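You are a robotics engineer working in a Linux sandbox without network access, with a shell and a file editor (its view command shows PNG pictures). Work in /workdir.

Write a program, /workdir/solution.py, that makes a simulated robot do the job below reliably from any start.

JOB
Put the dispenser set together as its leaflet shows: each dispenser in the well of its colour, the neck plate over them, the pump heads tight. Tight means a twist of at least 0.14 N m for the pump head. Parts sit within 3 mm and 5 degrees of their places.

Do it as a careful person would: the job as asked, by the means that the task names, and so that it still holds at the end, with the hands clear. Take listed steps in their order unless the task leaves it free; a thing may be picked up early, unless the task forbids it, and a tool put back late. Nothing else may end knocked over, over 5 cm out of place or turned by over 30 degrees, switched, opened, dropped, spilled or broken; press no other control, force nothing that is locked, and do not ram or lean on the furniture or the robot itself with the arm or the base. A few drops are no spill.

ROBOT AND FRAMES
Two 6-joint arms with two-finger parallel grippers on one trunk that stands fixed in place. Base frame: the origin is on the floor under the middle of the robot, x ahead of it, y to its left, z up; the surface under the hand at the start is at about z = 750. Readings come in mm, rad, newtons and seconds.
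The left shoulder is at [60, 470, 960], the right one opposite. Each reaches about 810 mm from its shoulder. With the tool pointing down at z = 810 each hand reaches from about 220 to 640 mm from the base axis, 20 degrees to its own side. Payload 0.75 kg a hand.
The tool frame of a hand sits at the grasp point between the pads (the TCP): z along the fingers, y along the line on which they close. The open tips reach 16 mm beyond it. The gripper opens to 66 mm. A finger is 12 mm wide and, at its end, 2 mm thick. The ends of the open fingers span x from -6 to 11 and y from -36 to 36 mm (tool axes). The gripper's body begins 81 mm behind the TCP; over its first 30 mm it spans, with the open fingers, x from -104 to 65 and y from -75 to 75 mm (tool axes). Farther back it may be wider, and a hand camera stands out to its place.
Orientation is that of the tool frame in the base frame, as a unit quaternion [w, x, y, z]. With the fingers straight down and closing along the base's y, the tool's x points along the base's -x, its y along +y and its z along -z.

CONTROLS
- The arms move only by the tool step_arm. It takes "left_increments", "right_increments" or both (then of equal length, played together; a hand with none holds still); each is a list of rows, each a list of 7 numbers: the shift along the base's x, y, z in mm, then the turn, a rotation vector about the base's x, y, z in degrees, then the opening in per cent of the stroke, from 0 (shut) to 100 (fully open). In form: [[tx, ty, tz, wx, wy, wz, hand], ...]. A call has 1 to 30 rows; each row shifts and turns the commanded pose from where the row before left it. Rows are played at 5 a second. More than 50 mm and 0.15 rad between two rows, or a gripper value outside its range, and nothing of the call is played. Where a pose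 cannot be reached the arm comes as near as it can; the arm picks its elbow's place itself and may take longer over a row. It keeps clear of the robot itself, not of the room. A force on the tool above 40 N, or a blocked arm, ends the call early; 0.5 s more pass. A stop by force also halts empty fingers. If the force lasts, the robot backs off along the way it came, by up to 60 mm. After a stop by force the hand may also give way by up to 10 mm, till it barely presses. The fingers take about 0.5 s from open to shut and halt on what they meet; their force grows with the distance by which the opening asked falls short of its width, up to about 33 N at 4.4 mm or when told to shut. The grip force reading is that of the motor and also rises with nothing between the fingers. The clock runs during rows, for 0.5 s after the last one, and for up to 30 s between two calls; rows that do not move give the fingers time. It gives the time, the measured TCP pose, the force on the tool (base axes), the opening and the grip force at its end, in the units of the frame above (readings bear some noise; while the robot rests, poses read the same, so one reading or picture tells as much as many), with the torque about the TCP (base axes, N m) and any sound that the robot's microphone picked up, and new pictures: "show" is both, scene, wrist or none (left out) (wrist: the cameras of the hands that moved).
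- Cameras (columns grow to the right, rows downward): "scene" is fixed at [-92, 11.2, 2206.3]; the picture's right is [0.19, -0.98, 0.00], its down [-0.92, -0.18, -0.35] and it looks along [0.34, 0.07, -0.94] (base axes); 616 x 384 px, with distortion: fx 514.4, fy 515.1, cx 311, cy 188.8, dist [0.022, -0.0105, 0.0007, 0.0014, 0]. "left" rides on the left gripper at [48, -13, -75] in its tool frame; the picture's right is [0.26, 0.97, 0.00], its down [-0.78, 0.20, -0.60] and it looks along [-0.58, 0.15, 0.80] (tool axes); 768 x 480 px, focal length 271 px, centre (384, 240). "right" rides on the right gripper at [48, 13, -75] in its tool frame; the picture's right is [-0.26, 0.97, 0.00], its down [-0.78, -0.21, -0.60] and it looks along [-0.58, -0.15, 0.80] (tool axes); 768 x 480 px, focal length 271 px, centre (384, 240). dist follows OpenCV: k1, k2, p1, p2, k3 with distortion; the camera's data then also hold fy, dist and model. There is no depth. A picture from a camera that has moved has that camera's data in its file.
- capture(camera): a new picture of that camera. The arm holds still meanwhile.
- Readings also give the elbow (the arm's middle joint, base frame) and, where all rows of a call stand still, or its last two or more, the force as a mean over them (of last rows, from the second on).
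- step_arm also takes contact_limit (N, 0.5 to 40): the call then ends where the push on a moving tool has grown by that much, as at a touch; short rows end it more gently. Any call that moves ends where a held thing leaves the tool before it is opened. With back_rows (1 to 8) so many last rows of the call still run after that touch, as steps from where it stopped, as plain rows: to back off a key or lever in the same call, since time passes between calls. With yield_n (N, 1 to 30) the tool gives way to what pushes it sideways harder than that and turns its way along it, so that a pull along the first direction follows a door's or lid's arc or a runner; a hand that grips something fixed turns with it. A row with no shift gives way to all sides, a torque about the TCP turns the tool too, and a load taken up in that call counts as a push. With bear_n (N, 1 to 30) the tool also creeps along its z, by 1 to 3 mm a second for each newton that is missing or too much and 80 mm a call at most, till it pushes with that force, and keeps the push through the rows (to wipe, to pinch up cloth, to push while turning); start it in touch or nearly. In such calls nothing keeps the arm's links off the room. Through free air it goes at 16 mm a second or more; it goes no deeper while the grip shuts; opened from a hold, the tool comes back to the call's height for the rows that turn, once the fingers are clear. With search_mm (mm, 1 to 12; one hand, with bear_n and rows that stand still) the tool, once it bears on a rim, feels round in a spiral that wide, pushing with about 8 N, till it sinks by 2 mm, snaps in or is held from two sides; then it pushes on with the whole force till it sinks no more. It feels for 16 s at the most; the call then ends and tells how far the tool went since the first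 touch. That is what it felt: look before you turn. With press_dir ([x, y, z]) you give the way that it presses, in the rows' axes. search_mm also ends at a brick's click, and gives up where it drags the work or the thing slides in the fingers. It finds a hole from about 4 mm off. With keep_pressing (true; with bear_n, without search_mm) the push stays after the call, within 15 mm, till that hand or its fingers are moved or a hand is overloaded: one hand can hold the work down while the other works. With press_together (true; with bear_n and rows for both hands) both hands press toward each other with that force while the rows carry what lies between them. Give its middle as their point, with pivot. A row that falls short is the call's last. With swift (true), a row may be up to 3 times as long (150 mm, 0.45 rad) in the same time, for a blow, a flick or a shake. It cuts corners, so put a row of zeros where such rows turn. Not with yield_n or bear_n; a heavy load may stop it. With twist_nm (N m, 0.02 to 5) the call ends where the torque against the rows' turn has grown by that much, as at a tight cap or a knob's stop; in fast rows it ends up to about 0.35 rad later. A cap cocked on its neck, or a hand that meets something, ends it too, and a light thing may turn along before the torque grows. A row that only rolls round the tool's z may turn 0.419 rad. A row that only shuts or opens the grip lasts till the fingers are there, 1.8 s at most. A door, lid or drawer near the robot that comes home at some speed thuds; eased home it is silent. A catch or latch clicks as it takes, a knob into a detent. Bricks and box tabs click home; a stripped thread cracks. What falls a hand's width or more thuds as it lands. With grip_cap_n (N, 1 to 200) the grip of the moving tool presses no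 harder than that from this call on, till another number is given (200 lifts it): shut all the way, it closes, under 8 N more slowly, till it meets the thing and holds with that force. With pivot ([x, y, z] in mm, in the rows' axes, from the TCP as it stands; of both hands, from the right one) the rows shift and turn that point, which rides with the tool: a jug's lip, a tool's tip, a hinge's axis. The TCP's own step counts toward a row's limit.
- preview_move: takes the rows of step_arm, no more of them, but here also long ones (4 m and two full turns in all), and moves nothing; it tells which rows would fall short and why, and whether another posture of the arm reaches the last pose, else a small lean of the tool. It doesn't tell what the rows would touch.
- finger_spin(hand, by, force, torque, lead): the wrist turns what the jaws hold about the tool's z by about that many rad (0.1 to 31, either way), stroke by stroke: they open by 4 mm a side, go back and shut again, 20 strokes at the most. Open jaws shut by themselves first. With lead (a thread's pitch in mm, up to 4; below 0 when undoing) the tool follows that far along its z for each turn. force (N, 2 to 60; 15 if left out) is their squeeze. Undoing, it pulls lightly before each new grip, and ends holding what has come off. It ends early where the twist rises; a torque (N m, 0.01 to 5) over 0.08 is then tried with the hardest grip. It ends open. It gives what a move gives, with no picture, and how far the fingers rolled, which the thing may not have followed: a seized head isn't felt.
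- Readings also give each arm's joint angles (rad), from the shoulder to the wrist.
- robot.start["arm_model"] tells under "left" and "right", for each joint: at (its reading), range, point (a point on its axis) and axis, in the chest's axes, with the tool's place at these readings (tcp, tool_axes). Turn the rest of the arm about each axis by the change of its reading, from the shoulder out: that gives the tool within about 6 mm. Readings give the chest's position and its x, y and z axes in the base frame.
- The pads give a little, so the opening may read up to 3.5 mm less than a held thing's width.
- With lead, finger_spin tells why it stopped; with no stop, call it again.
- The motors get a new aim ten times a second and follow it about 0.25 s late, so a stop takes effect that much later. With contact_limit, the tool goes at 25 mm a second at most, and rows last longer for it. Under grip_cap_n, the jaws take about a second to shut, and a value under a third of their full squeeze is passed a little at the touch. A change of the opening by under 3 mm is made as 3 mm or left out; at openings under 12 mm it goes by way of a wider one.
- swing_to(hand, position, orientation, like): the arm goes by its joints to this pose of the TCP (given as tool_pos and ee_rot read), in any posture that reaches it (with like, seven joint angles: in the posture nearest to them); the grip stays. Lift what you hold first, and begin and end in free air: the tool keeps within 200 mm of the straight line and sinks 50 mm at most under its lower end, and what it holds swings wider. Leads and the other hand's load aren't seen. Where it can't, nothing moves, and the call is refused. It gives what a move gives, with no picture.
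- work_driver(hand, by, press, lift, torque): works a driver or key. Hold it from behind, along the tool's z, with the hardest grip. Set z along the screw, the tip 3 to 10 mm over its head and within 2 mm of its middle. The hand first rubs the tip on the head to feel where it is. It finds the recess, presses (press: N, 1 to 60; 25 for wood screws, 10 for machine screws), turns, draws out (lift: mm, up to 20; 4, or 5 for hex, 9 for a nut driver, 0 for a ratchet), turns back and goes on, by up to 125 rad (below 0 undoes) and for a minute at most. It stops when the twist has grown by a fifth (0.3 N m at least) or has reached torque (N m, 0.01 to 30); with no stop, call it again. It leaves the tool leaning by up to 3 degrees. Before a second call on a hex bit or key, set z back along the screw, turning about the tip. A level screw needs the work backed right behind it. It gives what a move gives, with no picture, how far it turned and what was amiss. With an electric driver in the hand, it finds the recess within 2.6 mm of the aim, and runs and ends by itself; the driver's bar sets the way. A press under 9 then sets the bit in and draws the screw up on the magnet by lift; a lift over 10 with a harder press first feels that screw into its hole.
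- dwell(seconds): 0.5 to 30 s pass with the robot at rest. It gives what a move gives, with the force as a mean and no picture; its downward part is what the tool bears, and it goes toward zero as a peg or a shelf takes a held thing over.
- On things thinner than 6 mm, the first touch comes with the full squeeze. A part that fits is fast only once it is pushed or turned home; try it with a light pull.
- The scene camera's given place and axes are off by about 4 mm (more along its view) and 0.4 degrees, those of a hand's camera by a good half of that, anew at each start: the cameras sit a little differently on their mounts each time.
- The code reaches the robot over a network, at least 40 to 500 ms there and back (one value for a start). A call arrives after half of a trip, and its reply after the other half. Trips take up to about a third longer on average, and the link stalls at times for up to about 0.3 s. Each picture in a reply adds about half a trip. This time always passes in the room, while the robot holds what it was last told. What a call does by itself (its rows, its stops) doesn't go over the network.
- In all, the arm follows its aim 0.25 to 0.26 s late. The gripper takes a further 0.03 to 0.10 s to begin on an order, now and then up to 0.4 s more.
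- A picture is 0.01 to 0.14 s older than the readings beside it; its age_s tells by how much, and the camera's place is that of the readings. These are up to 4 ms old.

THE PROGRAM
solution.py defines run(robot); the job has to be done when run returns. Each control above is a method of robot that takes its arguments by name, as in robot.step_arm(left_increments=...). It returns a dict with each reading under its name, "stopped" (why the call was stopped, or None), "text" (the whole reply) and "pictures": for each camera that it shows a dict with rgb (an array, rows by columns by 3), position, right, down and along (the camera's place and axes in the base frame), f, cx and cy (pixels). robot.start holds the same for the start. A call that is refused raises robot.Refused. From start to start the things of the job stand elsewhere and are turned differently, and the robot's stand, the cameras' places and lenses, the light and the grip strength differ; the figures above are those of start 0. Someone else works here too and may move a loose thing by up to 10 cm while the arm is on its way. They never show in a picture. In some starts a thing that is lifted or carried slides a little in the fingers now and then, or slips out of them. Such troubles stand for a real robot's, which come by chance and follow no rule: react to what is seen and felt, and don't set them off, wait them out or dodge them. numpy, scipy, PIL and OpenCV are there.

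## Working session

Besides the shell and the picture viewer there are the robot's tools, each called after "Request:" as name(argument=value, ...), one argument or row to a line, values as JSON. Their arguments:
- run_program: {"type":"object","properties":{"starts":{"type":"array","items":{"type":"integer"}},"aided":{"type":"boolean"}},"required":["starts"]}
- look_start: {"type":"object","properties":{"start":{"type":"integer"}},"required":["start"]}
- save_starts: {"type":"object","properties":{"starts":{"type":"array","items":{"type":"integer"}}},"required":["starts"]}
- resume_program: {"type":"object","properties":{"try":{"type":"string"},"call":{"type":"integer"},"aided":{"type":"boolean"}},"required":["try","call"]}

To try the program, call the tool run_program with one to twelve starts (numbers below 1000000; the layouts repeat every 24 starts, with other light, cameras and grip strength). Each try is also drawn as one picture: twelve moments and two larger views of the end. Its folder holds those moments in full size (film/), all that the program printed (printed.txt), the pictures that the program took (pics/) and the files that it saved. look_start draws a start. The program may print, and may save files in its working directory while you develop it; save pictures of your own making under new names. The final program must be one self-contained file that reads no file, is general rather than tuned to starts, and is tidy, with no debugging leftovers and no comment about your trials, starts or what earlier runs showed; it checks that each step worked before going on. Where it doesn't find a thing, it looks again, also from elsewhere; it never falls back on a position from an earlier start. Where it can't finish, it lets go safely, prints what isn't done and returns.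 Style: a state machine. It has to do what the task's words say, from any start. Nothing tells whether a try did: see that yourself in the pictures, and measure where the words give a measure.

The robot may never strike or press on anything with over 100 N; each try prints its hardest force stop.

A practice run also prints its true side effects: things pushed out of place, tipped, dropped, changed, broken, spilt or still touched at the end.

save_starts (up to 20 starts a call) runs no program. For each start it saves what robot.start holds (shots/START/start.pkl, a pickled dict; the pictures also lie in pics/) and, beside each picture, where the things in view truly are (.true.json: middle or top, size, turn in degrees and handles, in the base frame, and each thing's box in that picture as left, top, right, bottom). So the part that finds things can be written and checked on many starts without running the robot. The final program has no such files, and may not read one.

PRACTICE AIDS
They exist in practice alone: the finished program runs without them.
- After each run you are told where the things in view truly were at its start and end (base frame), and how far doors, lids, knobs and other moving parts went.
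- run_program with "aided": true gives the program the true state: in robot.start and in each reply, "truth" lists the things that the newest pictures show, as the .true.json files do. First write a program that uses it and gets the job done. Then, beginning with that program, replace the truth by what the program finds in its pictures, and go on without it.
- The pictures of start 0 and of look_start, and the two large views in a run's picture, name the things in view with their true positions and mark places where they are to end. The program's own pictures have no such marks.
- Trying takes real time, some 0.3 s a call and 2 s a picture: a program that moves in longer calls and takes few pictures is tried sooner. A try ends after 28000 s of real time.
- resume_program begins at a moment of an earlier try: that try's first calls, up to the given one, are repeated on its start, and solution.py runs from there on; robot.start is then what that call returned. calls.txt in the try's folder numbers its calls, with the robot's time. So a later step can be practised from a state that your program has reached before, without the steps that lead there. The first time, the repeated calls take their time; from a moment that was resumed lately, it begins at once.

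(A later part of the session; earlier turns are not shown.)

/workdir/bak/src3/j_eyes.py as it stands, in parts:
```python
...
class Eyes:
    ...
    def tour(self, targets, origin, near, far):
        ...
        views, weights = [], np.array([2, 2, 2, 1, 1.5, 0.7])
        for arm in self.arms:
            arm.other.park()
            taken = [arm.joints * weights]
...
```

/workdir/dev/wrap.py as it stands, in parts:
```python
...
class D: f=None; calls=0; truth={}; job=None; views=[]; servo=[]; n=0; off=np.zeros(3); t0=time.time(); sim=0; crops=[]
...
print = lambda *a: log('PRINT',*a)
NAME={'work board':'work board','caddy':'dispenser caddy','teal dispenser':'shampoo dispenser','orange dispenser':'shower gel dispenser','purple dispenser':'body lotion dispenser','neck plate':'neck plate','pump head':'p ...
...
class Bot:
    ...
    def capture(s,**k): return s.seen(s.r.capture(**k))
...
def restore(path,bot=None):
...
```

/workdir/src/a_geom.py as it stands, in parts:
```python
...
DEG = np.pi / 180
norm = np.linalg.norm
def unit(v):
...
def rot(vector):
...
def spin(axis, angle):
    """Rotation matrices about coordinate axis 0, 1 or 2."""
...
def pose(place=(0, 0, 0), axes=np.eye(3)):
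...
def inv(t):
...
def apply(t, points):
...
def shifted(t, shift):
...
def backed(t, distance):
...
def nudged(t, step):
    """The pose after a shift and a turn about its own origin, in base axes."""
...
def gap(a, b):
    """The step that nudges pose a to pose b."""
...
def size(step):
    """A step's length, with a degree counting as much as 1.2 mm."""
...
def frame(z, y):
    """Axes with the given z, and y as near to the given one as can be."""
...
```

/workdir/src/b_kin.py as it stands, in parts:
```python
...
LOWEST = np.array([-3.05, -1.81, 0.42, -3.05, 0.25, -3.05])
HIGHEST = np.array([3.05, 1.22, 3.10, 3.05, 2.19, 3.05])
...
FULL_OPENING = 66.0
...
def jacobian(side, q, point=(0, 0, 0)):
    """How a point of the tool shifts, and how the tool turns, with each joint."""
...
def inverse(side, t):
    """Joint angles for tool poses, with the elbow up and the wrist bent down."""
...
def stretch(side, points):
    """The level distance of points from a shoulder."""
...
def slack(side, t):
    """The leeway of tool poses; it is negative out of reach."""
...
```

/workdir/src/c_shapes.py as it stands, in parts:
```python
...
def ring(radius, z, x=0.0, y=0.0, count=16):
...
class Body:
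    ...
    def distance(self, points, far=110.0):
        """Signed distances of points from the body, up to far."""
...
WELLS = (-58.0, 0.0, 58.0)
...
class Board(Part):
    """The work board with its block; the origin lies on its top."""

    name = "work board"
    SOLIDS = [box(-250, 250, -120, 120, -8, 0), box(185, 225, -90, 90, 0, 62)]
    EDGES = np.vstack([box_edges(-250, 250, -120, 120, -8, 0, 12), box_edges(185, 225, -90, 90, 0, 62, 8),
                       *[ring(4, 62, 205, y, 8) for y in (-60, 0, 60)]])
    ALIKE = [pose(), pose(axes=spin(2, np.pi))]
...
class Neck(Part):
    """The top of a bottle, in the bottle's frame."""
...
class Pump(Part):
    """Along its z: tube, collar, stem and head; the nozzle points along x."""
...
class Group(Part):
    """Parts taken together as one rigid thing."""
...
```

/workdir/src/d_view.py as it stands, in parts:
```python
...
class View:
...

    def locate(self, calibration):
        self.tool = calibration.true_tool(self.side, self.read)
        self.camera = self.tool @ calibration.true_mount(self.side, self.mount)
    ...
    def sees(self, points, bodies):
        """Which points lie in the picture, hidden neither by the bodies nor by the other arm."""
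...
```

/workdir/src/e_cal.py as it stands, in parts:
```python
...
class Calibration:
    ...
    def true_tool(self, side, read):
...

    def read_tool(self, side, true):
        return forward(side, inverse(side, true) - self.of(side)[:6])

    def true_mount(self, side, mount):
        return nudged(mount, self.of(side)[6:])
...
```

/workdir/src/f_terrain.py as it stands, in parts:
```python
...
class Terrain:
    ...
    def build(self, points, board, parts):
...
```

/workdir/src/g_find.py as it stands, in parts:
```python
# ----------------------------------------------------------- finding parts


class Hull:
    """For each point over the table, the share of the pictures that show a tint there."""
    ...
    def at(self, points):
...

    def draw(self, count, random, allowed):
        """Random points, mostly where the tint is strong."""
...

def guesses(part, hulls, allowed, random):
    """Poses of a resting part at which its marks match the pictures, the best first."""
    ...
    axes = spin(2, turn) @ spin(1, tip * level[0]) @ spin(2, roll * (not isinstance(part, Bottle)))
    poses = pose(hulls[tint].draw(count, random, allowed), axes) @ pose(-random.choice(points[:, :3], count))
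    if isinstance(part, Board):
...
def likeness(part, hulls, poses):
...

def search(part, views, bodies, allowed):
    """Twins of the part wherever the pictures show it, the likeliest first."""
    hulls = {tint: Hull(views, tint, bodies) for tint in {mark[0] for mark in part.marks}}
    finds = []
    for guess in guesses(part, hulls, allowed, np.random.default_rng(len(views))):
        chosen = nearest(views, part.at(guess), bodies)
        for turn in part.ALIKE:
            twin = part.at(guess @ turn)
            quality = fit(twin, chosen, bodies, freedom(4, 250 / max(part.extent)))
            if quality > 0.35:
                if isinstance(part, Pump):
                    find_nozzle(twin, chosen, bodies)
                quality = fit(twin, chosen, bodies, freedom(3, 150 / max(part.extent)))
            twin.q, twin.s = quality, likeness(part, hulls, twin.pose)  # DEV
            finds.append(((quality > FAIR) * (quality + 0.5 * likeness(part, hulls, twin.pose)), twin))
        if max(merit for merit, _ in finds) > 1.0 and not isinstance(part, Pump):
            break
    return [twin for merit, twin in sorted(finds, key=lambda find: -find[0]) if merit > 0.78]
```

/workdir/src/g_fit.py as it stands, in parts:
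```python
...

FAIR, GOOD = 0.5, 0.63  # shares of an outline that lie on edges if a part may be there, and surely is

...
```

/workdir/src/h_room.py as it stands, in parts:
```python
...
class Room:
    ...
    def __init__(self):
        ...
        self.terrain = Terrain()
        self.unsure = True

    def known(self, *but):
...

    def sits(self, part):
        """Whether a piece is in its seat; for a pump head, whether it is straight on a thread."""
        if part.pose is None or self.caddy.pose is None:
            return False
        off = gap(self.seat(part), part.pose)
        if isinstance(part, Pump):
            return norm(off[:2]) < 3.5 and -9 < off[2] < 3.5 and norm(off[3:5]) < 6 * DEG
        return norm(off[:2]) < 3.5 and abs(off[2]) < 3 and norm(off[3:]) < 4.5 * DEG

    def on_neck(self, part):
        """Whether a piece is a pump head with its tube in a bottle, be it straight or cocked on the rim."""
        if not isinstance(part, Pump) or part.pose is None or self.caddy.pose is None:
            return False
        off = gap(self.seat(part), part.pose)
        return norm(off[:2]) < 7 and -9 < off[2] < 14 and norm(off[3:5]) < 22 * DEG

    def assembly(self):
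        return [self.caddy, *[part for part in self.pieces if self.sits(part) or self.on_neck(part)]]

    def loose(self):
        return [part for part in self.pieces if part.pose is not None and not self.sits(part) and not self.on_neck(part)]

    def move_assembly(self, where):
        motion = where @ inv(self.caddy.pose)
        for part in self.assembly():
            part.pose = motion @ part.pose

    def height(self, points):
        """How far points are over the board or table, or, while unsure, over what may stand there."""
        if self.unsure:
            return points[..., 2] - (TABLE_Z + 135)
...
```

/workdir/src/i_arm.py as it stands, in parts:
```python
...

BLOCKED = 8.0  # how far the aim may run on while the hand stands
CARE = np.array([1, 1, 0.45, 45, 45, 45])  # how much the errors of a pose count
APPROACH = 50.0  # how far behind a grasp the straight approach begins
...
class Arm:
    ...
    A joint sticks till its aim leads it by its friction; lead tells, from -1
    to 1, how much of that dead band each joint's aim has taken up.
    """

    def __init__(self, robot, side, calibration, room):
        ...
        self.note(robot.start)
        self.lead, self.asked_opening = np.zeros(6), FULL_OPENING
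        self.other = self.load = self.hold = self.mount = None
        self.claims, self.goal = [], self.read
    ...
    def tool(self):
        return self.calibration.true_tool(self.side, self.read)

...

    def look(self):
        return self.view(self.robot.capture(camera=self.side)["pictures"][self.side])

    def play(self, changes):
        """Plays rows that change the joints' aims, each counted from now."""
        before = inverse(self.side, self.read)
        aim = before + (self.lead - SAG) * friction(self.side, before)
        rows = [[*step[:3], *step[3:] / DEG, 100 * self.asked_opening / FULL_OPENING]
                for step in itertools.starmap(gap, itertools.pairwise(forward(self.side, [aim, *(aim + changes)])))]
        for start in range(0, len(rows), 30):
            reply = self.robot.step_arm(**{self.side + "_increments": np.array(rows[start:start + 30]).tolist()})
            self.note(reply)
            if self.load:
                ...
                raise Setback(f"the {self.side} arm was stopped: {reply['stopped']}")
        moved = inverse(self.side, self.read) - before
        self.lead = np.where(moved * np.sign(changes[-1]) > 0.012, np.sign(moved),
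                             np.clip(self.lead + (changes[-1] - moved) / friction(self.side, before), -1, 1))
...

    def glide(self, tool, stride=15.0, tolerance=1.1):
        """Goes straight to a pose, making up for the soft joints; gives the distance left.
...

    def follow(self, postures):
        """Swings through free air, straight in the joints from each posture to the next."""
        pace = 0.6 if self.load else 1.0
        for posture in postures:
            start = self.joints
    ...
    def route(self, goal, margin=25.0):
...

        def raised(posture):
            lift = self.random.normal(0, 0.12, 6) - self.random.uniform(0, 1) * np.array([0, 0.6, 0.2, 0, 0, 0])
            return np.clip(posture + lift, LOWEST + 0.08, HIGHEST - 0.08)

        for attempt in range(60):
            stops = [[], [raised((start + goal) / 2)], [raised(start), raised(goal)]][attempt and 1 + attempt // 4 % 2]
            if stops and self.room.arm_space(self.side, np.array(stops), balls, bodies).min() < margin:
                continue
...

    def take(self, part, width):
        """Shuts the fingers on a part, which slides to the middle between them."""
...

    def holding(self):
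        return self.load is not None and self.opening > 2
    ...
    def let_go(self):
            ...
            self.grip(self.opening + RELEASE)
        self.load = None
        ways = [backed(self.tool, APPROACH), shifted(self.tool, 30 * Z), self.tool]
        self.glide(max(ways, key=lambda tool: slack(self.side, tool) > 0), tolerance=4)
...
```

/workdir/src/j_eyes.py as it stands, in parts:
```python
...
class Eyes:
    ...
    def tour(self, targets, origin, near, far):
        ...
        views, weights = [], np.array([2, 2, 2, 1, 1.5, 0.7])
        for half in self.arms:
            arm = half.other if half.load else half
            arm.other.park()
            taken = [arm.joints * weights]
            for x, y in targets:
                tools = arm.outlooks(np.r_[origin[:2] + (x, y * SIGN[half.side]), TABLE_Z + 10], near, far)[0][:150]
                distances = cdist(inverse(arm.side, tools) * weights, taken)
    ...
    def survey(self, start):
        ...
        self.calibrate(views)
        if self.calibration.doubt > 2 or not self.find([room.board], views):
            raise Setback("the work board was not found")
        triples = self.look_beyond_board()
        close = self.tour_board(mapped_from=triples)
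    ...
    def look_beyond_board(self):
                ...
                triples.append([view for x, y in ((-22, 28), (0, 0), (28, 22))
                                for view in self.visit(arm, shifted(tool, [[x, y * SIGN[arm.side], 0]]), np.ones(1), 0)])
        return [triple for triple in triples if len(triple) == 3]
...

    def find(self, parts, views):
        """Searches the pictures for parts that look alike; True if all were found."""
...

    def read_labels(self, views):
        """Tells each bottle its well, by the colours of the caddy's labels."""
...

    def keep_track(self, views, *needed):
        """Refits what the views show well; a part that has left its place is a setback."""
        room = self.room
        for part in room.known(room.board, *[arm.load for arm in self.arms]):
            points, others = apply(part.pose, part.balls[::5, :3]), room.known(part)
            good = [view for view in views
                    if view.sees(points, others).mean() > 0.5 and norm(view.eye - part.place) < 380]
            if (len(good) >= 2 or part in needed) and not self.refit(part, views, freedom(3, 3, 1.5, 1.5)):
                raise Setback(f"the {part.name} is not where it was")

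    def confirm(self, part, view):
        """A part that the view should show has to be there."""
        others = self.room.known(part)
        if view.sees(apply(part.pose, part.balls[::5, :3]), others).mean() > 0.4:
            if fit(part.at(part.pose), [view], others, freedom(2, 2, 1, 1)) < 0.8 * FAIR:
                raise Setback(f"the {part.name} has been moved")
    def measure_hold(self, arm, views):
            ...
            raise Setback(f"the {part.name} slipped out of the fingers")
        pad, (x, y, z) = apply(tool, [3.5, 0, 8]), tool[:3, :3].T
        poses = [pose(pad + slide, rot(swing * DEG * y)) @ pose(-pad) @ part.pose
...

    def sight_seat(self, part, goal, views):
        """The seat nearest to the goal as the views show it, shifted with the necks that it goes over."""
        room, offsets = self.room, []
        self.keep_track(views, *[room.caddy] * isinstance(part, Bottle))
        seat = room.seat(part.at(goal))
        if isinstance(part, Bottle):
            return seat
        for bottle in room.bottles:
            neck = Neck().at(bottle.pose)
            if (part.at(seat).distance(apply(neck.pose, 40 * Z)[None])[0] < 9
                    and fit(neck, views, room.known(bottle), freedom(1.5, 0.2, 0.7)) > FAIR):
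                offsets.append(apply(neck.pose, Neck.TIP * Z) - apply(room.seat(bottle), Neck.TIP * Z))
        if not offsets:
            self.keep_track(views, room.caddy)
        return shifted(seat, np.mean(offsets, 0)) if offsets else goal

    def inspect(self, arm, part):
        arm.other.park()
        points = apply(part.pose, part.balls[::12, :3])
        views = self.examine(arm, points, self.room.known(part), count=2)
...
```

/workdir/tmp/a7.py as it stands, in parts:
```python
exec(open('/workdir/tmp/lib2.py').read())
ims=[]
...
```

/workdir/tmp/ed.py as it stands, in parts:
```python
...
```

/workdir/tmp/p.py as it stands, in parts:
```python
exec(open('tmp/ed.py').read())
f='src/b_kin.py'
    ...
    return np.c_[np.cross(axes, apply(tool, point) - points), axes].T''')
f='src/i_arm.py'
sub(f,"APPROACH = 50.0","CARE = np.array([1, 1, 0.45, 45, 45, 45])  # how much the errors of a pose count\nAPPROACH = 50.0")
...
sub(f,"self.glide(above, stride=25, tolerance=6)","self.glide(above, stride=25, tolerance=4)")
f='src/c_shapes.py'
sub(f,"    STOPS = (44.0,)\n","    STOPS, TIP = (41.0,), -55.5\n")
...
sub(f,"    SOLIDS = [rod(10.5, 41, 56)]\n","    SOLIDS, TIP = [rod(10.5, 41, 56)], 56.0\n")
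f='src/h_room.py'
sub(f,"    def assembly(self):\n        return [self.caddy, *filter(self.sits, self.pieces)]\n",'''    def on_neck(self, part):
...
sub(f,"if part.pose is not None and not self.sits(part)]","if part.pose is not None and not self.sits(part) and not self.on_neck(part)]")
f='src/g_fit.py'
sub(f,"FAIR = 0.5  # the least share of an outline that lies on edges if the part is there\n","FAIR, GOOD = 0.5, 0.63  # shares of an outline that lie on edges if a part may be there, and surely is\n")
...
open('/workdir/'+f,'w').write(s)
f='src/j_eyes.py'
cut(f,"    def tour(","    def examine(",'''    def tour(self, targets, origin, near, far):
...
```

View /workdir/tmp/m.jpg

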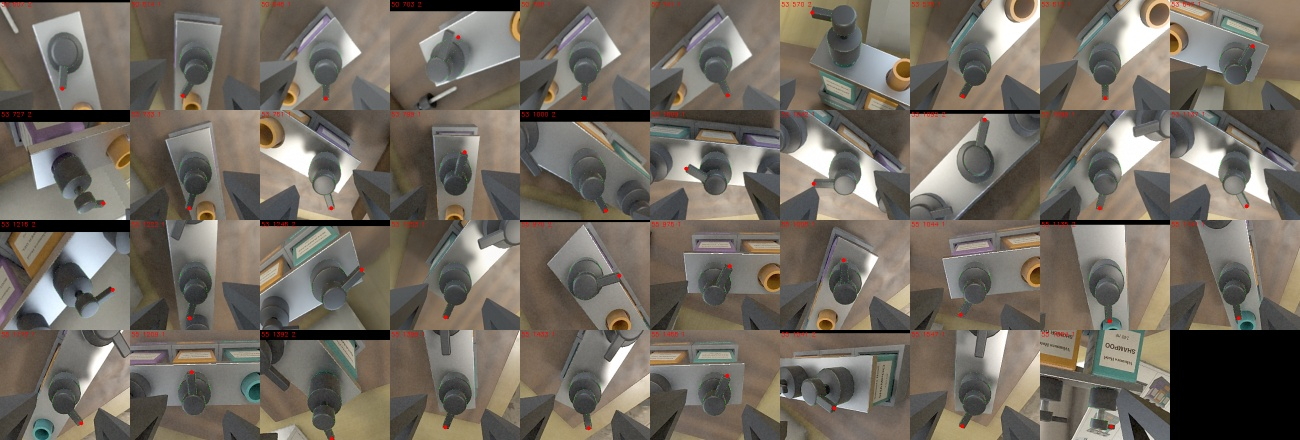

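```bash
cd /workdir && python3 - <<'E'
exec(open('tmp/ed.py').read())
# ---------------- room
cut('src/h_room.py','    def sits(self','    def height(','''    def sits(self, part):
        """Whether a piece is in its seat, which leaves it hardly any play; a pump head, straight on a thread."""
        if part.pose is None or self.caddy.pose is None:
            return False
        off = gap(self.seat(part), part.pose)
        if isinstance(part, Pump):
            return norm(off[:2]) < 4.5 and -12 < off[2] < 4 and norm(off[3:5]) < 6.5 * DEG
        return norm(off[:2]) < 6 and abs(off[2]) < 5 and norm(off[3:]) < 6.5 * DEG

    def on_neck(self, part):
        """Whether a piece is a pump head with its tube in a bottle, be it straight or cocked on the rim."""
        if not isinstance(part, Pump) or part.pose is None or self.caddy.pose is None:
            return False
        off = gap(self.seat(part), part.pose)
        return norm(off[:2]) < 10 and -12 < off[2] < Pump.CAUGHT and norm(off[3:5]) < 25 * DEG

    def assembly(self):
        parts = [part for part in self.pieces if self.sits(part) or self.on_neck(part)]
        return Group([self.caddy, *parts], self.caddy.pose, "caddy")

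    def loose(self):
        return [part for part in self.pieces if part.pose is not None and not self.sits(part) and not self.on_neck(part)]

    def move_assembly(self, where):
        """Puts the caddy, with all that it holds, level at a pose."""
        motion = pose(where[:3, 3], frame(self.board.pose[:3, 2], where[:3, 1])) @ inv(self.caddy.pose)
        for part in self.assembly().parts:
            part.pose = motion @ part.pose

''')
sub('src/h_room.py','''        self.unsure = True
''','''        self.surveyed, self.unsure = False, True
''')
# ---------------- arm
f='src/i_arm.py'
sub(f,"BLOCKED = 8.0  # how far the aim may run on while the hand stands\n","TOUCH, STRAIN = 4.0, 25.0  # N against a motion: that bear out a contact, and that end it in any case\n")
sub(f,'''    to 1, how much of that dead band each joint's aim has taken up.
''','''    to 1, how much of that dead band each joint's aim has taken up. The bias is
    what the last picture showed to be left of the tool's error in this posture.
''')
sub(f,'''        self.lead, self.asked_opening = np.zeros(6), FULL_OPENING
''','''        self.lead, self.aimed, self.bias, self.asked_opening = np.zeros(6), np.zeros(6), pose(), FULL_OPENING
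''')
sub(f,"return self.calibration.true_tool(self.side, self.read)","return self.bias @ self.calibration.true_tool(self.side, self.read)")
cut(f,'    def look(self):','    def play(','''    def look(self):
        """A new view, lined up with the known things in it."""
        view = self.view(self.robot.capture(camera=self.side)["pictures"][self.side])
        if self.room.surveyed:
            loads, origin = [arm.load for arm in (self, self.other) if arm.load], pose(apply(self.tool, 60 * Z))
            scene = Group(self.room.known(*loads), origin)
            if fit(scene, [view], loads, freedom(1.5, 0.25)) > FAIR:
                self.bias = origin @ inv(scene.pose)
            view.locate(self.calibration, self.bias)
        return view

''')
sub(f,'''        moved = inverse(self.side, self.read) - before
''','''        moved, self.aimed = inverse(self.side, self.read) - before, self.aimed + changes[-1]
''')
cut(f,'    def glide(self','    def follow(','''    def glide(self, tool, stride=15.0, tolerance=1.1, patience=8.0):
        """Goes straight to a pose, making up for the soft joints; gives the distance left.

        It ends early where the aim has run on by patience while something holds
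        the hand back, and never stays pressing on that.
        """
        if slack(self.side, tool) < -0.03:
            raise Setback("a pose is out of reach")
        start = self.goal if norm(self.miss(self.goal)[0]) < 3 else self.tool
        way, strain, self.goal = gap(start, tool), np.zeros(6), tool
        count, done = int(size(way) / stride) + 1, 0
        for _ in range(count + 6 + int(patience / stride)):
            if norm(self.miss(tool)[0]) < tolerance:
                break
            change = self.way_to(nudged(start, way * min((done + 1) / count, 1))) * (1 if done < count else 0.8)
            before, rates = self.joints, jacobian(self.side, self.joints)[:3]
            asked, rows = rates @ change, int(max(norm(rates @ change) / 7, abs(change).max() / 0.06)) + 1
            self.play(self.take_up(change) + np.outer(np.arange(1, rows + 1) / rows, change))
            missed = change - (self.joints - before)
            stuck = rates @ missed @ asked > 0.5 * asked @ asked
            strain, done = missed + strain * stuck, done + (not stuck)
            lag, push = rates @ strain @ unit(asked), -self.force @ unit(asked)
            if push > STRAIN or lag > patience * (1 if push > TOUCH else 2):
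                break
        if norm(self.miss(tool)[0]) > tolerance and norm(jacobian(self.side, self.joints)[:3] @ strain) > 3:
            self.play(-np.outer((0.5, 1), strain))
        return norm(gap(self.tool, tool)[:3])

    def drag(self, tool):
        """Glides against friction and then lets the joints unbend; gives the distance left."""
        relaxed = self.aimed - self.joints
        left = self.glide(tool, stride=10, tolerance=4, patience=70)
        self.play(np.outer((0.25, 0.5, 0.75, 1), relaxed - self.aimed + self.joints))
        return left

''')
sub(f,"        pace = 0.6 if self.load else 1.0\n","        pace, self.bias = 0.6 if self.load else 1.0, pose()\n")
sub(f,'''        def raised(posture):
            lift = self.random.normal(0, 0.12, 6) - self.random.uniform(0, 1) * np.array([0, 0.6, 0.2, 0, 0, 0])
            return np.clip(posture + lift, LOWEST + 0.08, HIGHEST - 0.08)

        for attempt in range(60):
            stops = [[], [raised((start + goal) / 2)], [raised(start), raised(goal)]][attempt and 1 + attempt // 4 % 2]
''','''        def raised(posture, share):
            lift = self.random.normal(0, 0.12, 6) - self.random.uniform(0, 1) * np.array([0, 0.6, 0.2, 0, 0, 0])
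            return np.clip(posture + share * lift, LOWEST + 0.08, HIGHEST - 0.08)

        for attempt in range(80):
            stops = [[], [(start + goal) / 2], [start, goal]][attempt and 1 + attempt // 4 % 2]
            stops = [raised(stop, 0.2 + attempt / 70) for stop in stops]
''')
cut(f,'    def take(self','    def holding(','''    def pinch(self, part, width):
        self.grip(0)
        if not width - 4.5 < self.opening < width + 3:
            raise Setback(f"the fingers did not close on the {part.name}")

    def take(self, part, width):
        """Takes on a load, which slides to the middle between the fingers."""
        self.pinch(part, width)
        self.load, self.hold = part, inv(self.tool) @ part.pose
        self.hold[1, 3] = 0

''')
sub(f,'''        self.load = None
        ways = [''','''        self.load = None
        ways = [''')
sub('src/d_view.py','''    def locate(self, calibration):
        self.tool = calibration.true_tool(self.side, self.read)''','''    def locate(self, calibration, bias=np.eye(4)):
        self.tool = bias @ calibration.true_tool(self.side, self.read)''')
cut('src/e_cal.py','    def read_tool(','    def true_mount','')
# ---------------- eyes
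f='src/j_eyes.py'
sub(f,'''        for half in self.arms:
            arm = half.other if half.load else half
''','''        for arm in self.arms:
''')
sub(f,'SIGN[half.side]','SIGN[arm.side]')
cut(f,'    def find(self','    def read_labels(','''    def nearer_arm(self, part):
        return min(self.arms, key=lambda arm: stretch(arm.side, part.place))

    def look_at(self, part, arm=None, count=2):
        arm = arm or self.nearer_arm(part)
        arm.other.park()
        return self.examine(arm, apply(part.pose, part.balls[::12, :3]), self.room.known(part), count=count)

    def find(self, parts, views):
        """Searches the views for parts that look alike, adding close ones where there is a doubt."""
        missing = [part for part in parts if part.pose is None]
        for _ in range(4):
            finds, placed = search(missing[0], views, self.room.known(), self.allowed) if missing else [], []
            for merit, twin in finds:
                if missing and merit > SURE and all(norm(twin.place - other.place) > 24 for other in placed):
                    placed.append(missing.pop())
                    placed[-1].pose = twin.pose
            if finds and not placed and self.cloud is not None:
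                views += self.look_at(finds[0][1], count=3)
        if missing:
            raise Setback(f"a {missing[0].name} was not found")

    def refit(self, part, views, play):
        """Fits a part near its pose, which it keeps if it is not there; gives the quality.

        The caddy is fitted together with what it holds, and stays level.
        """
        room, poses, shape = self.room, [part.pose], part
        if part is room.caddy:
            shape, play = room.assembly(), play * [1, 1, 0.2, 0.05, 0.05, 0.7]
        elif room.on_neck(part):
            seat = room.seat(part)
            poses += [seat, backed(seat, 5)] + [seat @ pose(7.5 * Z, rot(10 * DEG * axis)) for axis in ring(1, 0, count=6)[:, :3]]
        elif part in room.pieces and room.caddy.pose is not None and norm(gap(room.seat(part), part.pose)[:2]) < 10:
            poses.append(room.seat(part))
        others = room.known(*shape.parts) if part is room.caddy else room.known(part)
        quality, where = best_fit(shape, poses, nearest(views, shape, others), others, play)
        if quality > FAIR and part is room.caddy:
            room.move_assembly(where)
        elif quality > FAIR:
            part.pose = where
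            if part in room.bottles and room.sits(part):
                part.pose = room.seat(part)
        return quality

    def take_stock(self, views):
        """Finds every part: where it last was, else anywhere."""
        room = self.room
        self.refit(room.board, views, freedom(5, 1.5, 1, 0.2))
        for part in room.known(room.board):
            if self.refit(part, views, freedom(4, 4)) < FAIR:
                views += self.look_at(part)
                if self.refit(part, views[-2:], freedom(6, 5)) < FAIR:
                    part.pose = None
        for bottle in room.bottles:
            self.find([bottle], views)
        if room.caddy.pose is None:
            self.find_caddy(views)
        self.find([room.plate], views)
        self.find(room.pumps, views)
        self.cloud = room.terrain.build(self.cloud, room.board, room.known())
        room.surveyed, room.unsure = True, False

    def find_caddy(self, views):
        """It may be round the foot of a bottle, which hides much of it."""
        room, caddy = self.room, self.room.caddy
        poses = [bottle.pose @ pose(axes=spin(2, turn)) @ pose([x, 0, -SEAT_HEIGHT[Bottle]])
                 for bottle in room.bottles if abs(apply(inv(room.board.pose), bottle.place)[2] - 64) < 4
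                 for turn in (0, np.pi / 2) for x in WELLS]
        fits = [best_fit(caddy, [start], nearest(views, caddy.at(start), room.known()), room.known(), freedom(1, 1.5, 1, 0.5))
                for start in poses]
        caddy.pose = max([(FAIR, None), *fits], key=lambda item: item[0])[1]
        self.find([caddy], views)
        self.read_labels(views)

''')
sub(f,'''        if self.calibration.doubt > 2 or not self.find([room.board], views):
            raise Setback("the work board was not found")
''','''        if self.calibration.doubt > 2:
            raise Setback("the pictures do not fit together")
        self.find([room.board], views)
''')
cut(f,'    def keep_track(','    def confirm(','''    def keep_track(self, views, *needed):
        """Refits the needed parts and what else the views show well; a part that has left its place is a setback."""
        room = self.room
        for part in room.known(room.board, *[arm.load for arm in self.arms]):
            shape = room.assembly() if part is room.caddy else Group([part], part.pose)
            points, others = apply(part.pose, shape.balls[::5, :3]), room.known(*shape.parts)
            good = [view for view in views
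                    if view.sees(points, others).mean() > 0.5 and norm(view.eye - part.place) < 380]
            if part in needed or (len(good) >= 2 and part in [room.caddy, *room.loose()]):
                if self.refit(part, views, freedom(3, 3, 1.5, 1.5)) < (FAIR if part in needed else POOR):
                    raise Setback(f"the {part.name} is not where it was")

''')
sub(f,'< 0.8 * FAIR:','< POOR:')
sub(f,'''        pad, (x, y, z)''','''        part.pose = tool @ arm.hold
        pad, (x, y, z)''')
cut(f,'    def sight_seat(',None,'''    def sight_seat(self, part, goal, views):
        """The seat nearest to the goal as the views show it, shifted with the necks that it goes over."""
        room, offsets = self.room, []
        self.keep_track(views, room.caddy)
        seat = room.seat(part.at(goal))
        for bottle in [] if isinstance(part, Bottle) else room.bottles:
            neck = Neck().at(bottle.pose)
            if (part.at(seat).distance(apply(neck.pose, 40 * Z)[None])[0] < 9
                    and fit(neck, views, room.known(bottle), freedom(0.8, 0.1, 0.5)) > GOOD):
                offsets.append(apply(neck.pose, Neck.TIP * Z) - apply(room.seat(bottle), Neck.TIP * Z))
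        return shifted(seat, np.sum(offsets, 0) / (len(offsets) + 0.3))

    def inspect(self, arm, *parts):
        views = self.look_at(parts[0], arm)
        self.keep_track(views, *parts)
        return views


''')
sub('src/g_fit.py','FAIR, GOOD = 0.5, 0.63  # shares of an outline that lie on edges if a part may be there, and surely is','''# Shares of an outline that lie on edges if a part is not there, if it may be, and if it surely is.
POOR, FAIR, GOOD = 0.4, 0.5, 0.63''')
f='src/g_find.py'
sub(f,'''# ----------------------------------------------------------- finding parts
''','''# ----------------------------------------------------------- finding parts

SURE = 0.78  # the merit from which a find counts
''')
cut(f,'def search(',None,'''def search(part, views, bodies, allowed):
    """Twins of the part wherever the pictures seem to show it, with their merits, the best first."""
    hulls = {tint: Hull(views, tint, bodies) for tint in {mark[0] for mark in part.marks}}
    finds = []
    for guess in guesses(part, hulls, allowed, np.random.default_rng(len(views))):
        chosen = nearest(views, part.at(guess), bodies)
        for turn in part.ALIKE:
            twin = part.at(guess @ turn)
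            quality = fit(twin, chosen, bodies, freedom(4, 250 / max(part.extent)))
            if quality > 0.35:
                if isinstance(part, Pump):
                    find_nozzle(twin, chosen, bodies)
                quality = fit(twin, chosen, bodies, freedom(3, 150 / max(part.extent)))
            twin.q, twin.s = quality, likeness(part, hulls, twin.pose)  # DEV
            finds.append((quality + 0.5 * likeness(part, hulls, twin.pose) - 0.3 * (quality < FAIR), twin))
        if any(merit > 1.05 for merit, _ in finds) and not isinstance(part, Pump):
            break
    return sorted(finds, key=lambda find: -find[0])


''')
E
cat > tmp/b1.py <<'E'
# search bench on stock dumps: b1.py RUN kind [n per run]
exec(open('/workdir/tmp/lib2.py').read())
import tr
fit=_fit
kind=sys.argv[2]; per=int(sys.argv[3]); only=sys.argv[4:]
for d in sorted(glob.glob(f'/workdir/runs/{sys.argv[1]}_start*')):
    run=d.split('/')[-1]; st=int(run.split('start')[1]); out=[]
    if only and str(st) not in only: continue
    for f in sorted(glob.glob(d+'/stock*.pkl'),key=lambda f:int(f.split('stock')[1][:-4]))[:per]:
        V,_,P=stockviews(f); c=int(f.split('stock')[1][:-4])
        job=next(j for j in (restore(s)[1] for s in snaps(run) if int(s.split('snap')[1][:-4])>=c) if len(j.room.known())==9); R=job.room
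        parts={'plate':[R.plate],'caddy':[R.caddy],'pump':R.pumps[:1],'bottle':R.bottles}[kind]
        for p in R.pumps+[R.plate]*(kind!='pump')+[R.caddy]*(kind in('caddy','bottle'))+parts: p.pose=None
        for p in parts:
            t0=time.time(); F=search(p,V,R.known(),job.eyes.allowed); K=[]
            for m,t in F:
                if all(norm(t.place-o.place)>24 for _,o in K): K.append((m,t))
            T=np.array([t['centre'] for t in tr.truth(st%24) if t['name']==NAME[p.name]])+D.off
            out.append(' '.join(f"{m:.2f}/{t.q:.2f}e{norm(T-apply(t.pose,[4.5*(kind=='pump'),0,0]),axis=1).min():.0f}".replace('0.','.') for m,t in K[:2+2*(kind=='pump')])+f' {time.time()-t0:.0f}s')
    print(st,' | '.join(out),flush=True)
E
(timeout 500 python3 tmp/b1.py 027 plate 2 > tmp/o1.txt 2>&1 &) ; timeout 500 python3 tmp/b1.py 027 pump 1; cat tmp/o1.txt
```

```text
48 1.09/.75e7 1.08/.76e2 1.02/.71e1 .39/.38e54 9s
49 1.18/.81e1 1.14/.81e1 1.08/.78e2 .33/.44e263 10s
50 1.09/.74e3 1.05/.71e1 1.03/.69e10 .25/.30e172 10s
51 1.14/.79e2 1.11/.77e2 1.06/.76e8 .24/.30e53 12s
52 1.11/.80e2 1.11/.78e2 1.05/.77e2 .27/.33e161 11s
53 1.19/.83e1 1.16/.80e1 .91/.59e3 .40/.49e43 10s
54 1.05/.68e1 .98/.67e1 .98/.66e9 .24/.30e95 9s
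55 1.17/.82e2 1.17/.80e3 1.11/.76e3 .37/.45e442 10s
56 1.12/.77e1 1.12/.76e1 .31/.33e84 .30/.31e95 11s
57 1.08/.76e1 1.08/.73e1 1.03/.66e1 .23/.39e540 9s
58 1.11/.73e6 1.08/.73e5 .99/.71e3 .16/.27e127 9s
59 1.18/.81e3 1.09/.75e6 1.07/.77e1 .27/.33e127 8s
48 1.16/.78e0 .81/.56e58 4s | 1.16/.80e1 .79/.56e58 3s
49 1.19/.83e1 .80/.56e57 3s | -.01/.12e337 -.01/.15e379 8s
50 1.13/.74e3 .80/.54e57 5s | 1.15/.81e2 .77/.55e56 5s
51 1.23/.84e1 .94/.69e57 6s | 1.18/.80e1 .45/.50e42 5s
52 1.14/.79e2 .86/.61e56 5s | 1.10/.78e2 .87/.63e56 5s
53 1.24/.83e1 .87/.61e58 4s | 1.07/.75e2 .40/.49e59 5s
54 1.19/.81e1 .83/.55e58 4s | 1.03/.74e1 .74/.52e58 8s
55 1.25/.82e1 .92/.66e57 4s | 1.23/.83e1 .83/.58e59 4s
56 .20/.29e417 .20/.30e380 10s | 1.16/.76e1 .42/.47e38 3s
57 1.18/.77e1 .82/.55e59 6s | 1.16/.78e1 .83/.56e59 3s
58 1.25/.82e4 .91/.61e54 6s | 1.10/.70e4 .79/.51e54 3s
```

```bash
cd /workdir && cat > tmp/a9.py <<'E'
exec(open('/workdir/tmp/lib2.py').read())
fit=_fit
for run,k in (('027_start56',0),('027_start49',1)):
    f=sorted(glob.glob(f'/workdir/runs/{run}/stock*.pkl'),key=lambda f:int(f.split('stock')[1][:-4]))[k]
    V,_,P=stockviews(f); job=load(run,int(f.split('stock')[1][:-4])); R=job.room; true=R.plate.pose; pumps=[p.pose for p in R.pumps]
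    print(true[:3,3],[p.place for p in R.pumps])
    for p in [R.plate]+R.pumps: p.pose=None
    H={'grey':Hull(V,'grey',R.known())}; G=guesses(R.plate,H,job.eyes.allowed,np.random.default_rng(len(V)))
    print(likeness(R.plate,H,true),job.eyes.allowed(true[None,:3,3])); print(np.c_[G[:6,:3,3],100*likeness(R.plate,H,G[:6])])
    pts=H['grey'].draw(30000,np.random.default_rng(0),job.eyes.allowed); print((R.plate.at(true).distance(pts)<3).sum())
    if k==0:
        H={t:Hull(V,t,R.known()) for t in('grey','black','white')}; p=R.pumps[0]
        for t in pumps: print(likeness(p,H,t),job.eyes.allowed(t[None,:3,3]),fit(p.at(t),nearest(V,p.at(t),R.known()),R.known(),freedom(2,2)))
        G=guesses(p,H,job.eyes.allowed,np.random.default_rng(len(V)));print(np.c_[G[:,:3,3],100*likeness(p,H,G)])
E
python3 tmp/a9.py
```

```text
[310.7   2.7 763.1] [array([ 335.5, -269.5,  814.1]), array([ 386.6, -204. ,  776.9]), array([369.8, -64.1, 774.4])]
0.8942975 [ True]
[[637.6 271.5 750.3  55.2]
 [647.9 363.5 750.8  50.2]
 [657.9 379.1 757.6  54. ]
 [622.3 318.7 755.3  51.2]
 [631.3 327.6 766.5  41.7]
 [628.9 341.4 756.   43.1]]
113
0.32499436 [ True] 0.7112617
0.7112857 [ True] 0.7533488
0.70019567 [ True] 0.7734189
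[[ 369.1  -66.   774.3   74. ]
 [ 388.  -204.1  775.    71.4]
 [ 447.1  -65.4  808.4   72. ]
 [ 445.8   -8.   810.4   72. ]
 [ 521.3  299.5  793.2   56.6]
 [ 420.9  -23.3  809.4   71.1]
 [ 432.4 -214.5  763.2   54.2]
 [ 443.   -75.4  809.4   66.4]
 [ 418.2  -70.2  808.3   65.5]
 [ 420.2   -6.7  807.3   65.4]
 [ 509.4  272.4  797.7   50.1]
 [ 387.1 -203.4  789.5   50.1]]
[502.3  25.8 856.5] [array([469.2, 277.7, 772.5]), array([ 502. , -142.8,  773.1]), array([ 380.3, -170. ,  765. ])]
0.4193729 [ True]
[[ 697.1 -104.4  772.3   45.1]
 [ 708.2  -39.   773.2   45. ]
 [ 654.6 -126.3  777.2   44.1]
 [ 730.5  -27.3  752.2   44.2]
 [ 729.2  -92.8  753.4   44.6]
 [ 686.1  -65.   754.3   37.7]]
52
```

```bash
cd /workdir && python3 - <<'E'
exec(open('tmp/ed.py').read())
f='src/g_find.py'
cut(f,'    def draw(','def guesses(','''    def draw(self, count, random, allowed, width):
        """Random points, mostly where the tint stands out from surroundings of the given width."""
        excess = self.share - 0.8 * ndimage.uniform_filter(self.share, (int(width / self.CELL),) * 2 + (1,))
        cells = np.nonzero(excess >= 0.4 * excess.max())
        points = self.CORNER + self.CELL * np.transpose(cells)
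        odds = excess[cells].astype(float) ** 4 * allowed(points) + 1e-12
        return random.choice(points, count, p=odds / odds.sum())


''')
sub(f,'''    poses = pose(hulls[tint].draw(count, random, allowed), axes) @ pose(-random.choice(points[:, :3], count))''','''    places = hulls[tint].draw(count, random, allowed, 5 * np.median(part.extent))
    poses = pose(places, axes) @ pose(-random.choice(points[:, :3], count))''')
cut(f,'def search(',None,'''def search(part, views, bodies, allowed, niches):
    """Twins of the part wherever the pictures seem to show it, with their merits, the best first.

    Niches are poses at which much of it would be hidden.
    """
    hulls = {tint: Hull(views, tint, bodies) for tint in {mark[0] for mark in part.marks}}

    def appraise(guess, chosen, least=0.0):
        twin = part.at(guess)
        quality = fit(twin, chosen, bodies, freedom(4, 250 / max(part.extent)))
        if quality > 0.35:
            if isinstance(part, Pump):
                find_nozzle(twin, chosen, bodies)
            quality = fit(twin, chosen, bodies, freedom(3, 150 / max(part.extent)))
        twin.q, twin.s = quality, likeness(part, hulls, twin.pose)  # DEV
        return quality + 0.5 * max(likeness(part, hulls, twin.pose), least) - 0.3 * (quality < FAIR), twin

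    finds = [appraise(niche, nearest(views, part.at(niche), bodies), 0.55) for niche in niches]
    for guess in guesses(part, hulls, allowed, np.random.default_rng(len(views))):
        chosen = nearest(views, part.at(guess), bodies)
        finds += [appraise(guess @ move, chosen) for move in part.ALIKE]
        if any(merit > 1.05 for merit, _ in finds) and not isinstance(part, Pump):
            break
    return sorted(finds, key=lambda find: -find[0])


''')
f='src/j_eyes.py'
cut(f,'    def find_caddy(','    def read_labels(','')
sub(f,'''            self.find_caddy(views)
''','''            self.find([room.caddy], views)
            self.read_labels(views)
''')
cut(f,'    def find(self','    def refit(','''    def find(self, parts, views):
        """Searches the views for those of the like parts that are missing, adding close views in case of doubt."""
        room, missing = self.room, [part for part in parts if part.pose is None]
        for attempt in itertools.takewhile(lambda _: missing, itertools.count()):
            finds, placed = search(missing[0], views, room.known(), self.allowed, room.niches(missing[0])), []
            for merit, twin in finds:
                if missing and merit > SURE and all(norm(twin.place - part.place) > 24 for part in room.known() if part in parts):
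                    placed.append(missing.pop())
                    placed[-1].pose = twin.pose
            if not placed:
                if attempt >= 2 or not finds or self.cloud is None:
                    raise Setback(f"a {missing[0].name} was not found")
                views += self.look_at(finds[0][1], count=3)

''')
sub('src/h_room.py','''    def sits(self, part):''','''    def niches(self, part):
        """Poses at which a part sits in or round others that are known."""
        if part is self.caddy:
            return [bottle.pose @ pose(axes=spin(2, turn)) @ pose([x, 0, -SEAT_HEIGHT[Bottle]])
                    for bottle in self.bottles if abs(self.board.distance(bottle.place) - 64) < 4
                    for turn in (0, np.pi / 2) for x in WELLS]
        if self.caddy.pose is None or part is self.board:
            return []
        holes = [self.board.pose @ pose([205, y, 56]) for y in Board.HOLES if part in self.pumps]
        return [*self.seats(part)[::24], *holes]

    def sits(self, part):''')
sub('src/h_room.py','abs(self.board.distance(bottle.place) - 64) < 4','abs(apply(inv(self.board.pose), bottle.place)[2] - 64) < 4')
sub('src/c_shapes.py','''    name = "work board"
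''','''    name = "work board"
    HOLES = (-60, 0, 60)
''')
sub('src/c_shapes.py','for y in (-60, 0, 60)]])','for y in HOLES]])')
sub('tmp/b1.py','job.eyes.allowed)','job.eyes.allowed,R.niches(p))')
E
(timeout 550 python3 tmp/b1.py 027 plate 2 > tmp/o1.txt 2>&1; timeout 300 python3 tmp/b1.py 027 caddy 2 >> tmp/o1.txt 2>&1 ) & timeout 500 python3 tmp/b1.py 027 pump 1 56 53 48;  timeout 500 python3 tmp/b1.py 027 bottle 1; wait; cat tmp/o1.txt
```

```text
48 1.09/.75e7 1.07/.76e2 1.03/.71e1 .31/.38e55 11s
53 1.19/.84e1 1.16/.80e1 .93/.64e1 .73/.51e41 10s
56 1.12/.77e1 1.11/.75e1 .88/.71e2 .30/.42e73 11s
48 1.09/.77e0 .80/.58e24 4s | 1.08/.77e1 .79/.58e26 4s | 1.07/.76e0 .78/.57e26 3s
49 1.12/.82e1 .78/.57e24 4s | 1.12/.79e1 .86/.63e25 5s | 1.14/.80e1 .86/.64e24 4s
50 .99/.67e1 .74/.50e26 18s | 1.00/.70e1 .74/.53e27 17s | .92/.67e2 .27/.39e26 15s
51 1.12/.78e3 .82/.58e26 3s | 1.08/.76e2 .83/.60e26 4s | 1.08/.76e3 .79/.57e26 6s
52 1.18/.83e3 .47/.49e27 5s | 1.10/.79e2 .86/.63e25 4s | 1.12/.79e2 .86/.63e26 3s
53 1.05/.71e1 .80/.56e25 15s | 1.11/.78e1 .82/.57e25 4s | 1.11/.78e1 .84/.62e25 4s
54 .87/.72e1 .30/.44e27 19s | 1.06/.75e0 .80/.59e25 4s | 1.06/.74e0 .75/.54e25 4s
55 1.10/.76e2 .80/.58e24 5s | .97/.80e3 .61/.51e24 20s | 1.10/.75e1 .81/.56e25 4s
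56 1.09/.76e2 .80/.57e24 4s | .97/.79e2 .32/.45e26 19s | 1.13/.79e2 .81/.56e28 4s
57 1.10/.77e1 .78/.57e27 5s | .97/.75e0 .30/.45e25 15s | 1.09/.75e0 .78/.54e26 3s
58 1.00/.71e5 .38/.45e27 8s | 1.02/.71e3 .77/.57e23 9s | 1.03/.70e2 .73/.51e24 9s
59 .90/.64e1 .35/.44e25 8s | 1.04/.72e3 .74/.52e26 8s | 1.05/.72e3 .73/.51e25 3s
48 1.16/.77e0 .79/.54e58 3s | 1.15/.80e1 .82/.58e58 3s
49 1.19/.83e1 .80/.56e57 4s | 1.06/.79e204 .10/.30e309 1s
50 1.14/.74e2 .80/.54e57 3s | 1.15/.81e2 .77/.55e56 2s
51 1.23/.84e1 .94/.69e57 3s | 1.17/.80e1 .88/.62e59 2s
52 1.15/.80e2 .89/.64e56 4s | 1.10/.78e2 .87/.63e56 2s
53 1.23/.82e1 .86/.60e58 4s | 1.06/.74e1 .41/.50e59 3s
54 1.20/.81e1 .83/.55e58 4s | 1.03/.74e1 .74/.52e58 9s
55 1.24/.82e1 .92/.66e57 3s | 1.23/.83e1 .83/.59e59 2s
56 1.33/.88e1 .86/.59e58 4s | 1.16/.76e1 .79/.54e58 4s
57 1.19/.78e1 .83/.56e59 4s | 1.16/.78e1 .83/.56e59 3s
58 1.25/.82e4 .90/.61e54 4s | 1.10/.70e4 .79/.51e54 3s
59 1.25/.82e2 .85/.57e60 5s | 1.26/.85e2 .86/.59e60 4s
48 1.18/.78e0 .83/.58e58 4s | 1.19/.82e1 .81/.60e59 2s
49 1.27/.86e0 .96/.72e58 4s | .90/.63e1 .80/.52e57 8s
50 1.14/.79e0 .84/.61e58 3s | 1.16/.80e1 .87/.65e59 3s
51 1.20/.83e0 .83/.59e58 3s | .92/.65e1 .40/.43e52 6s
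52 1.19/.84e0 .88/.63e58 5s | 1.16/.79e1 .87/.61e57 3s
53 1.23/.80e0 .82/.59e58 4s | 1.05/.74e0 .81/.54e57 4s
54 1.18/.78e0 .80/.56e58 5s | 1.07/.72e0 .40/.50e58 4s
55 1.23/.84e0 .86/.60e58 5s | 1.08/.72e4 .38/.45e55 2s
56 1.22/.81e0 .88/.64e58 5s | 1.00/.71e1 .80/.53e57 12s
57 1.21/.83e0 .83/.58e58 5s | .88/.61e0 .43/.43e39 15s
58 1.14/.77e1 .79/.57e57 4s | 1.04/.70e1 .72/.50e59 11s
59 1.18/.78e0 .79/.55e58 4s | 1.04/.77e0 .87/.59e58 16s
```

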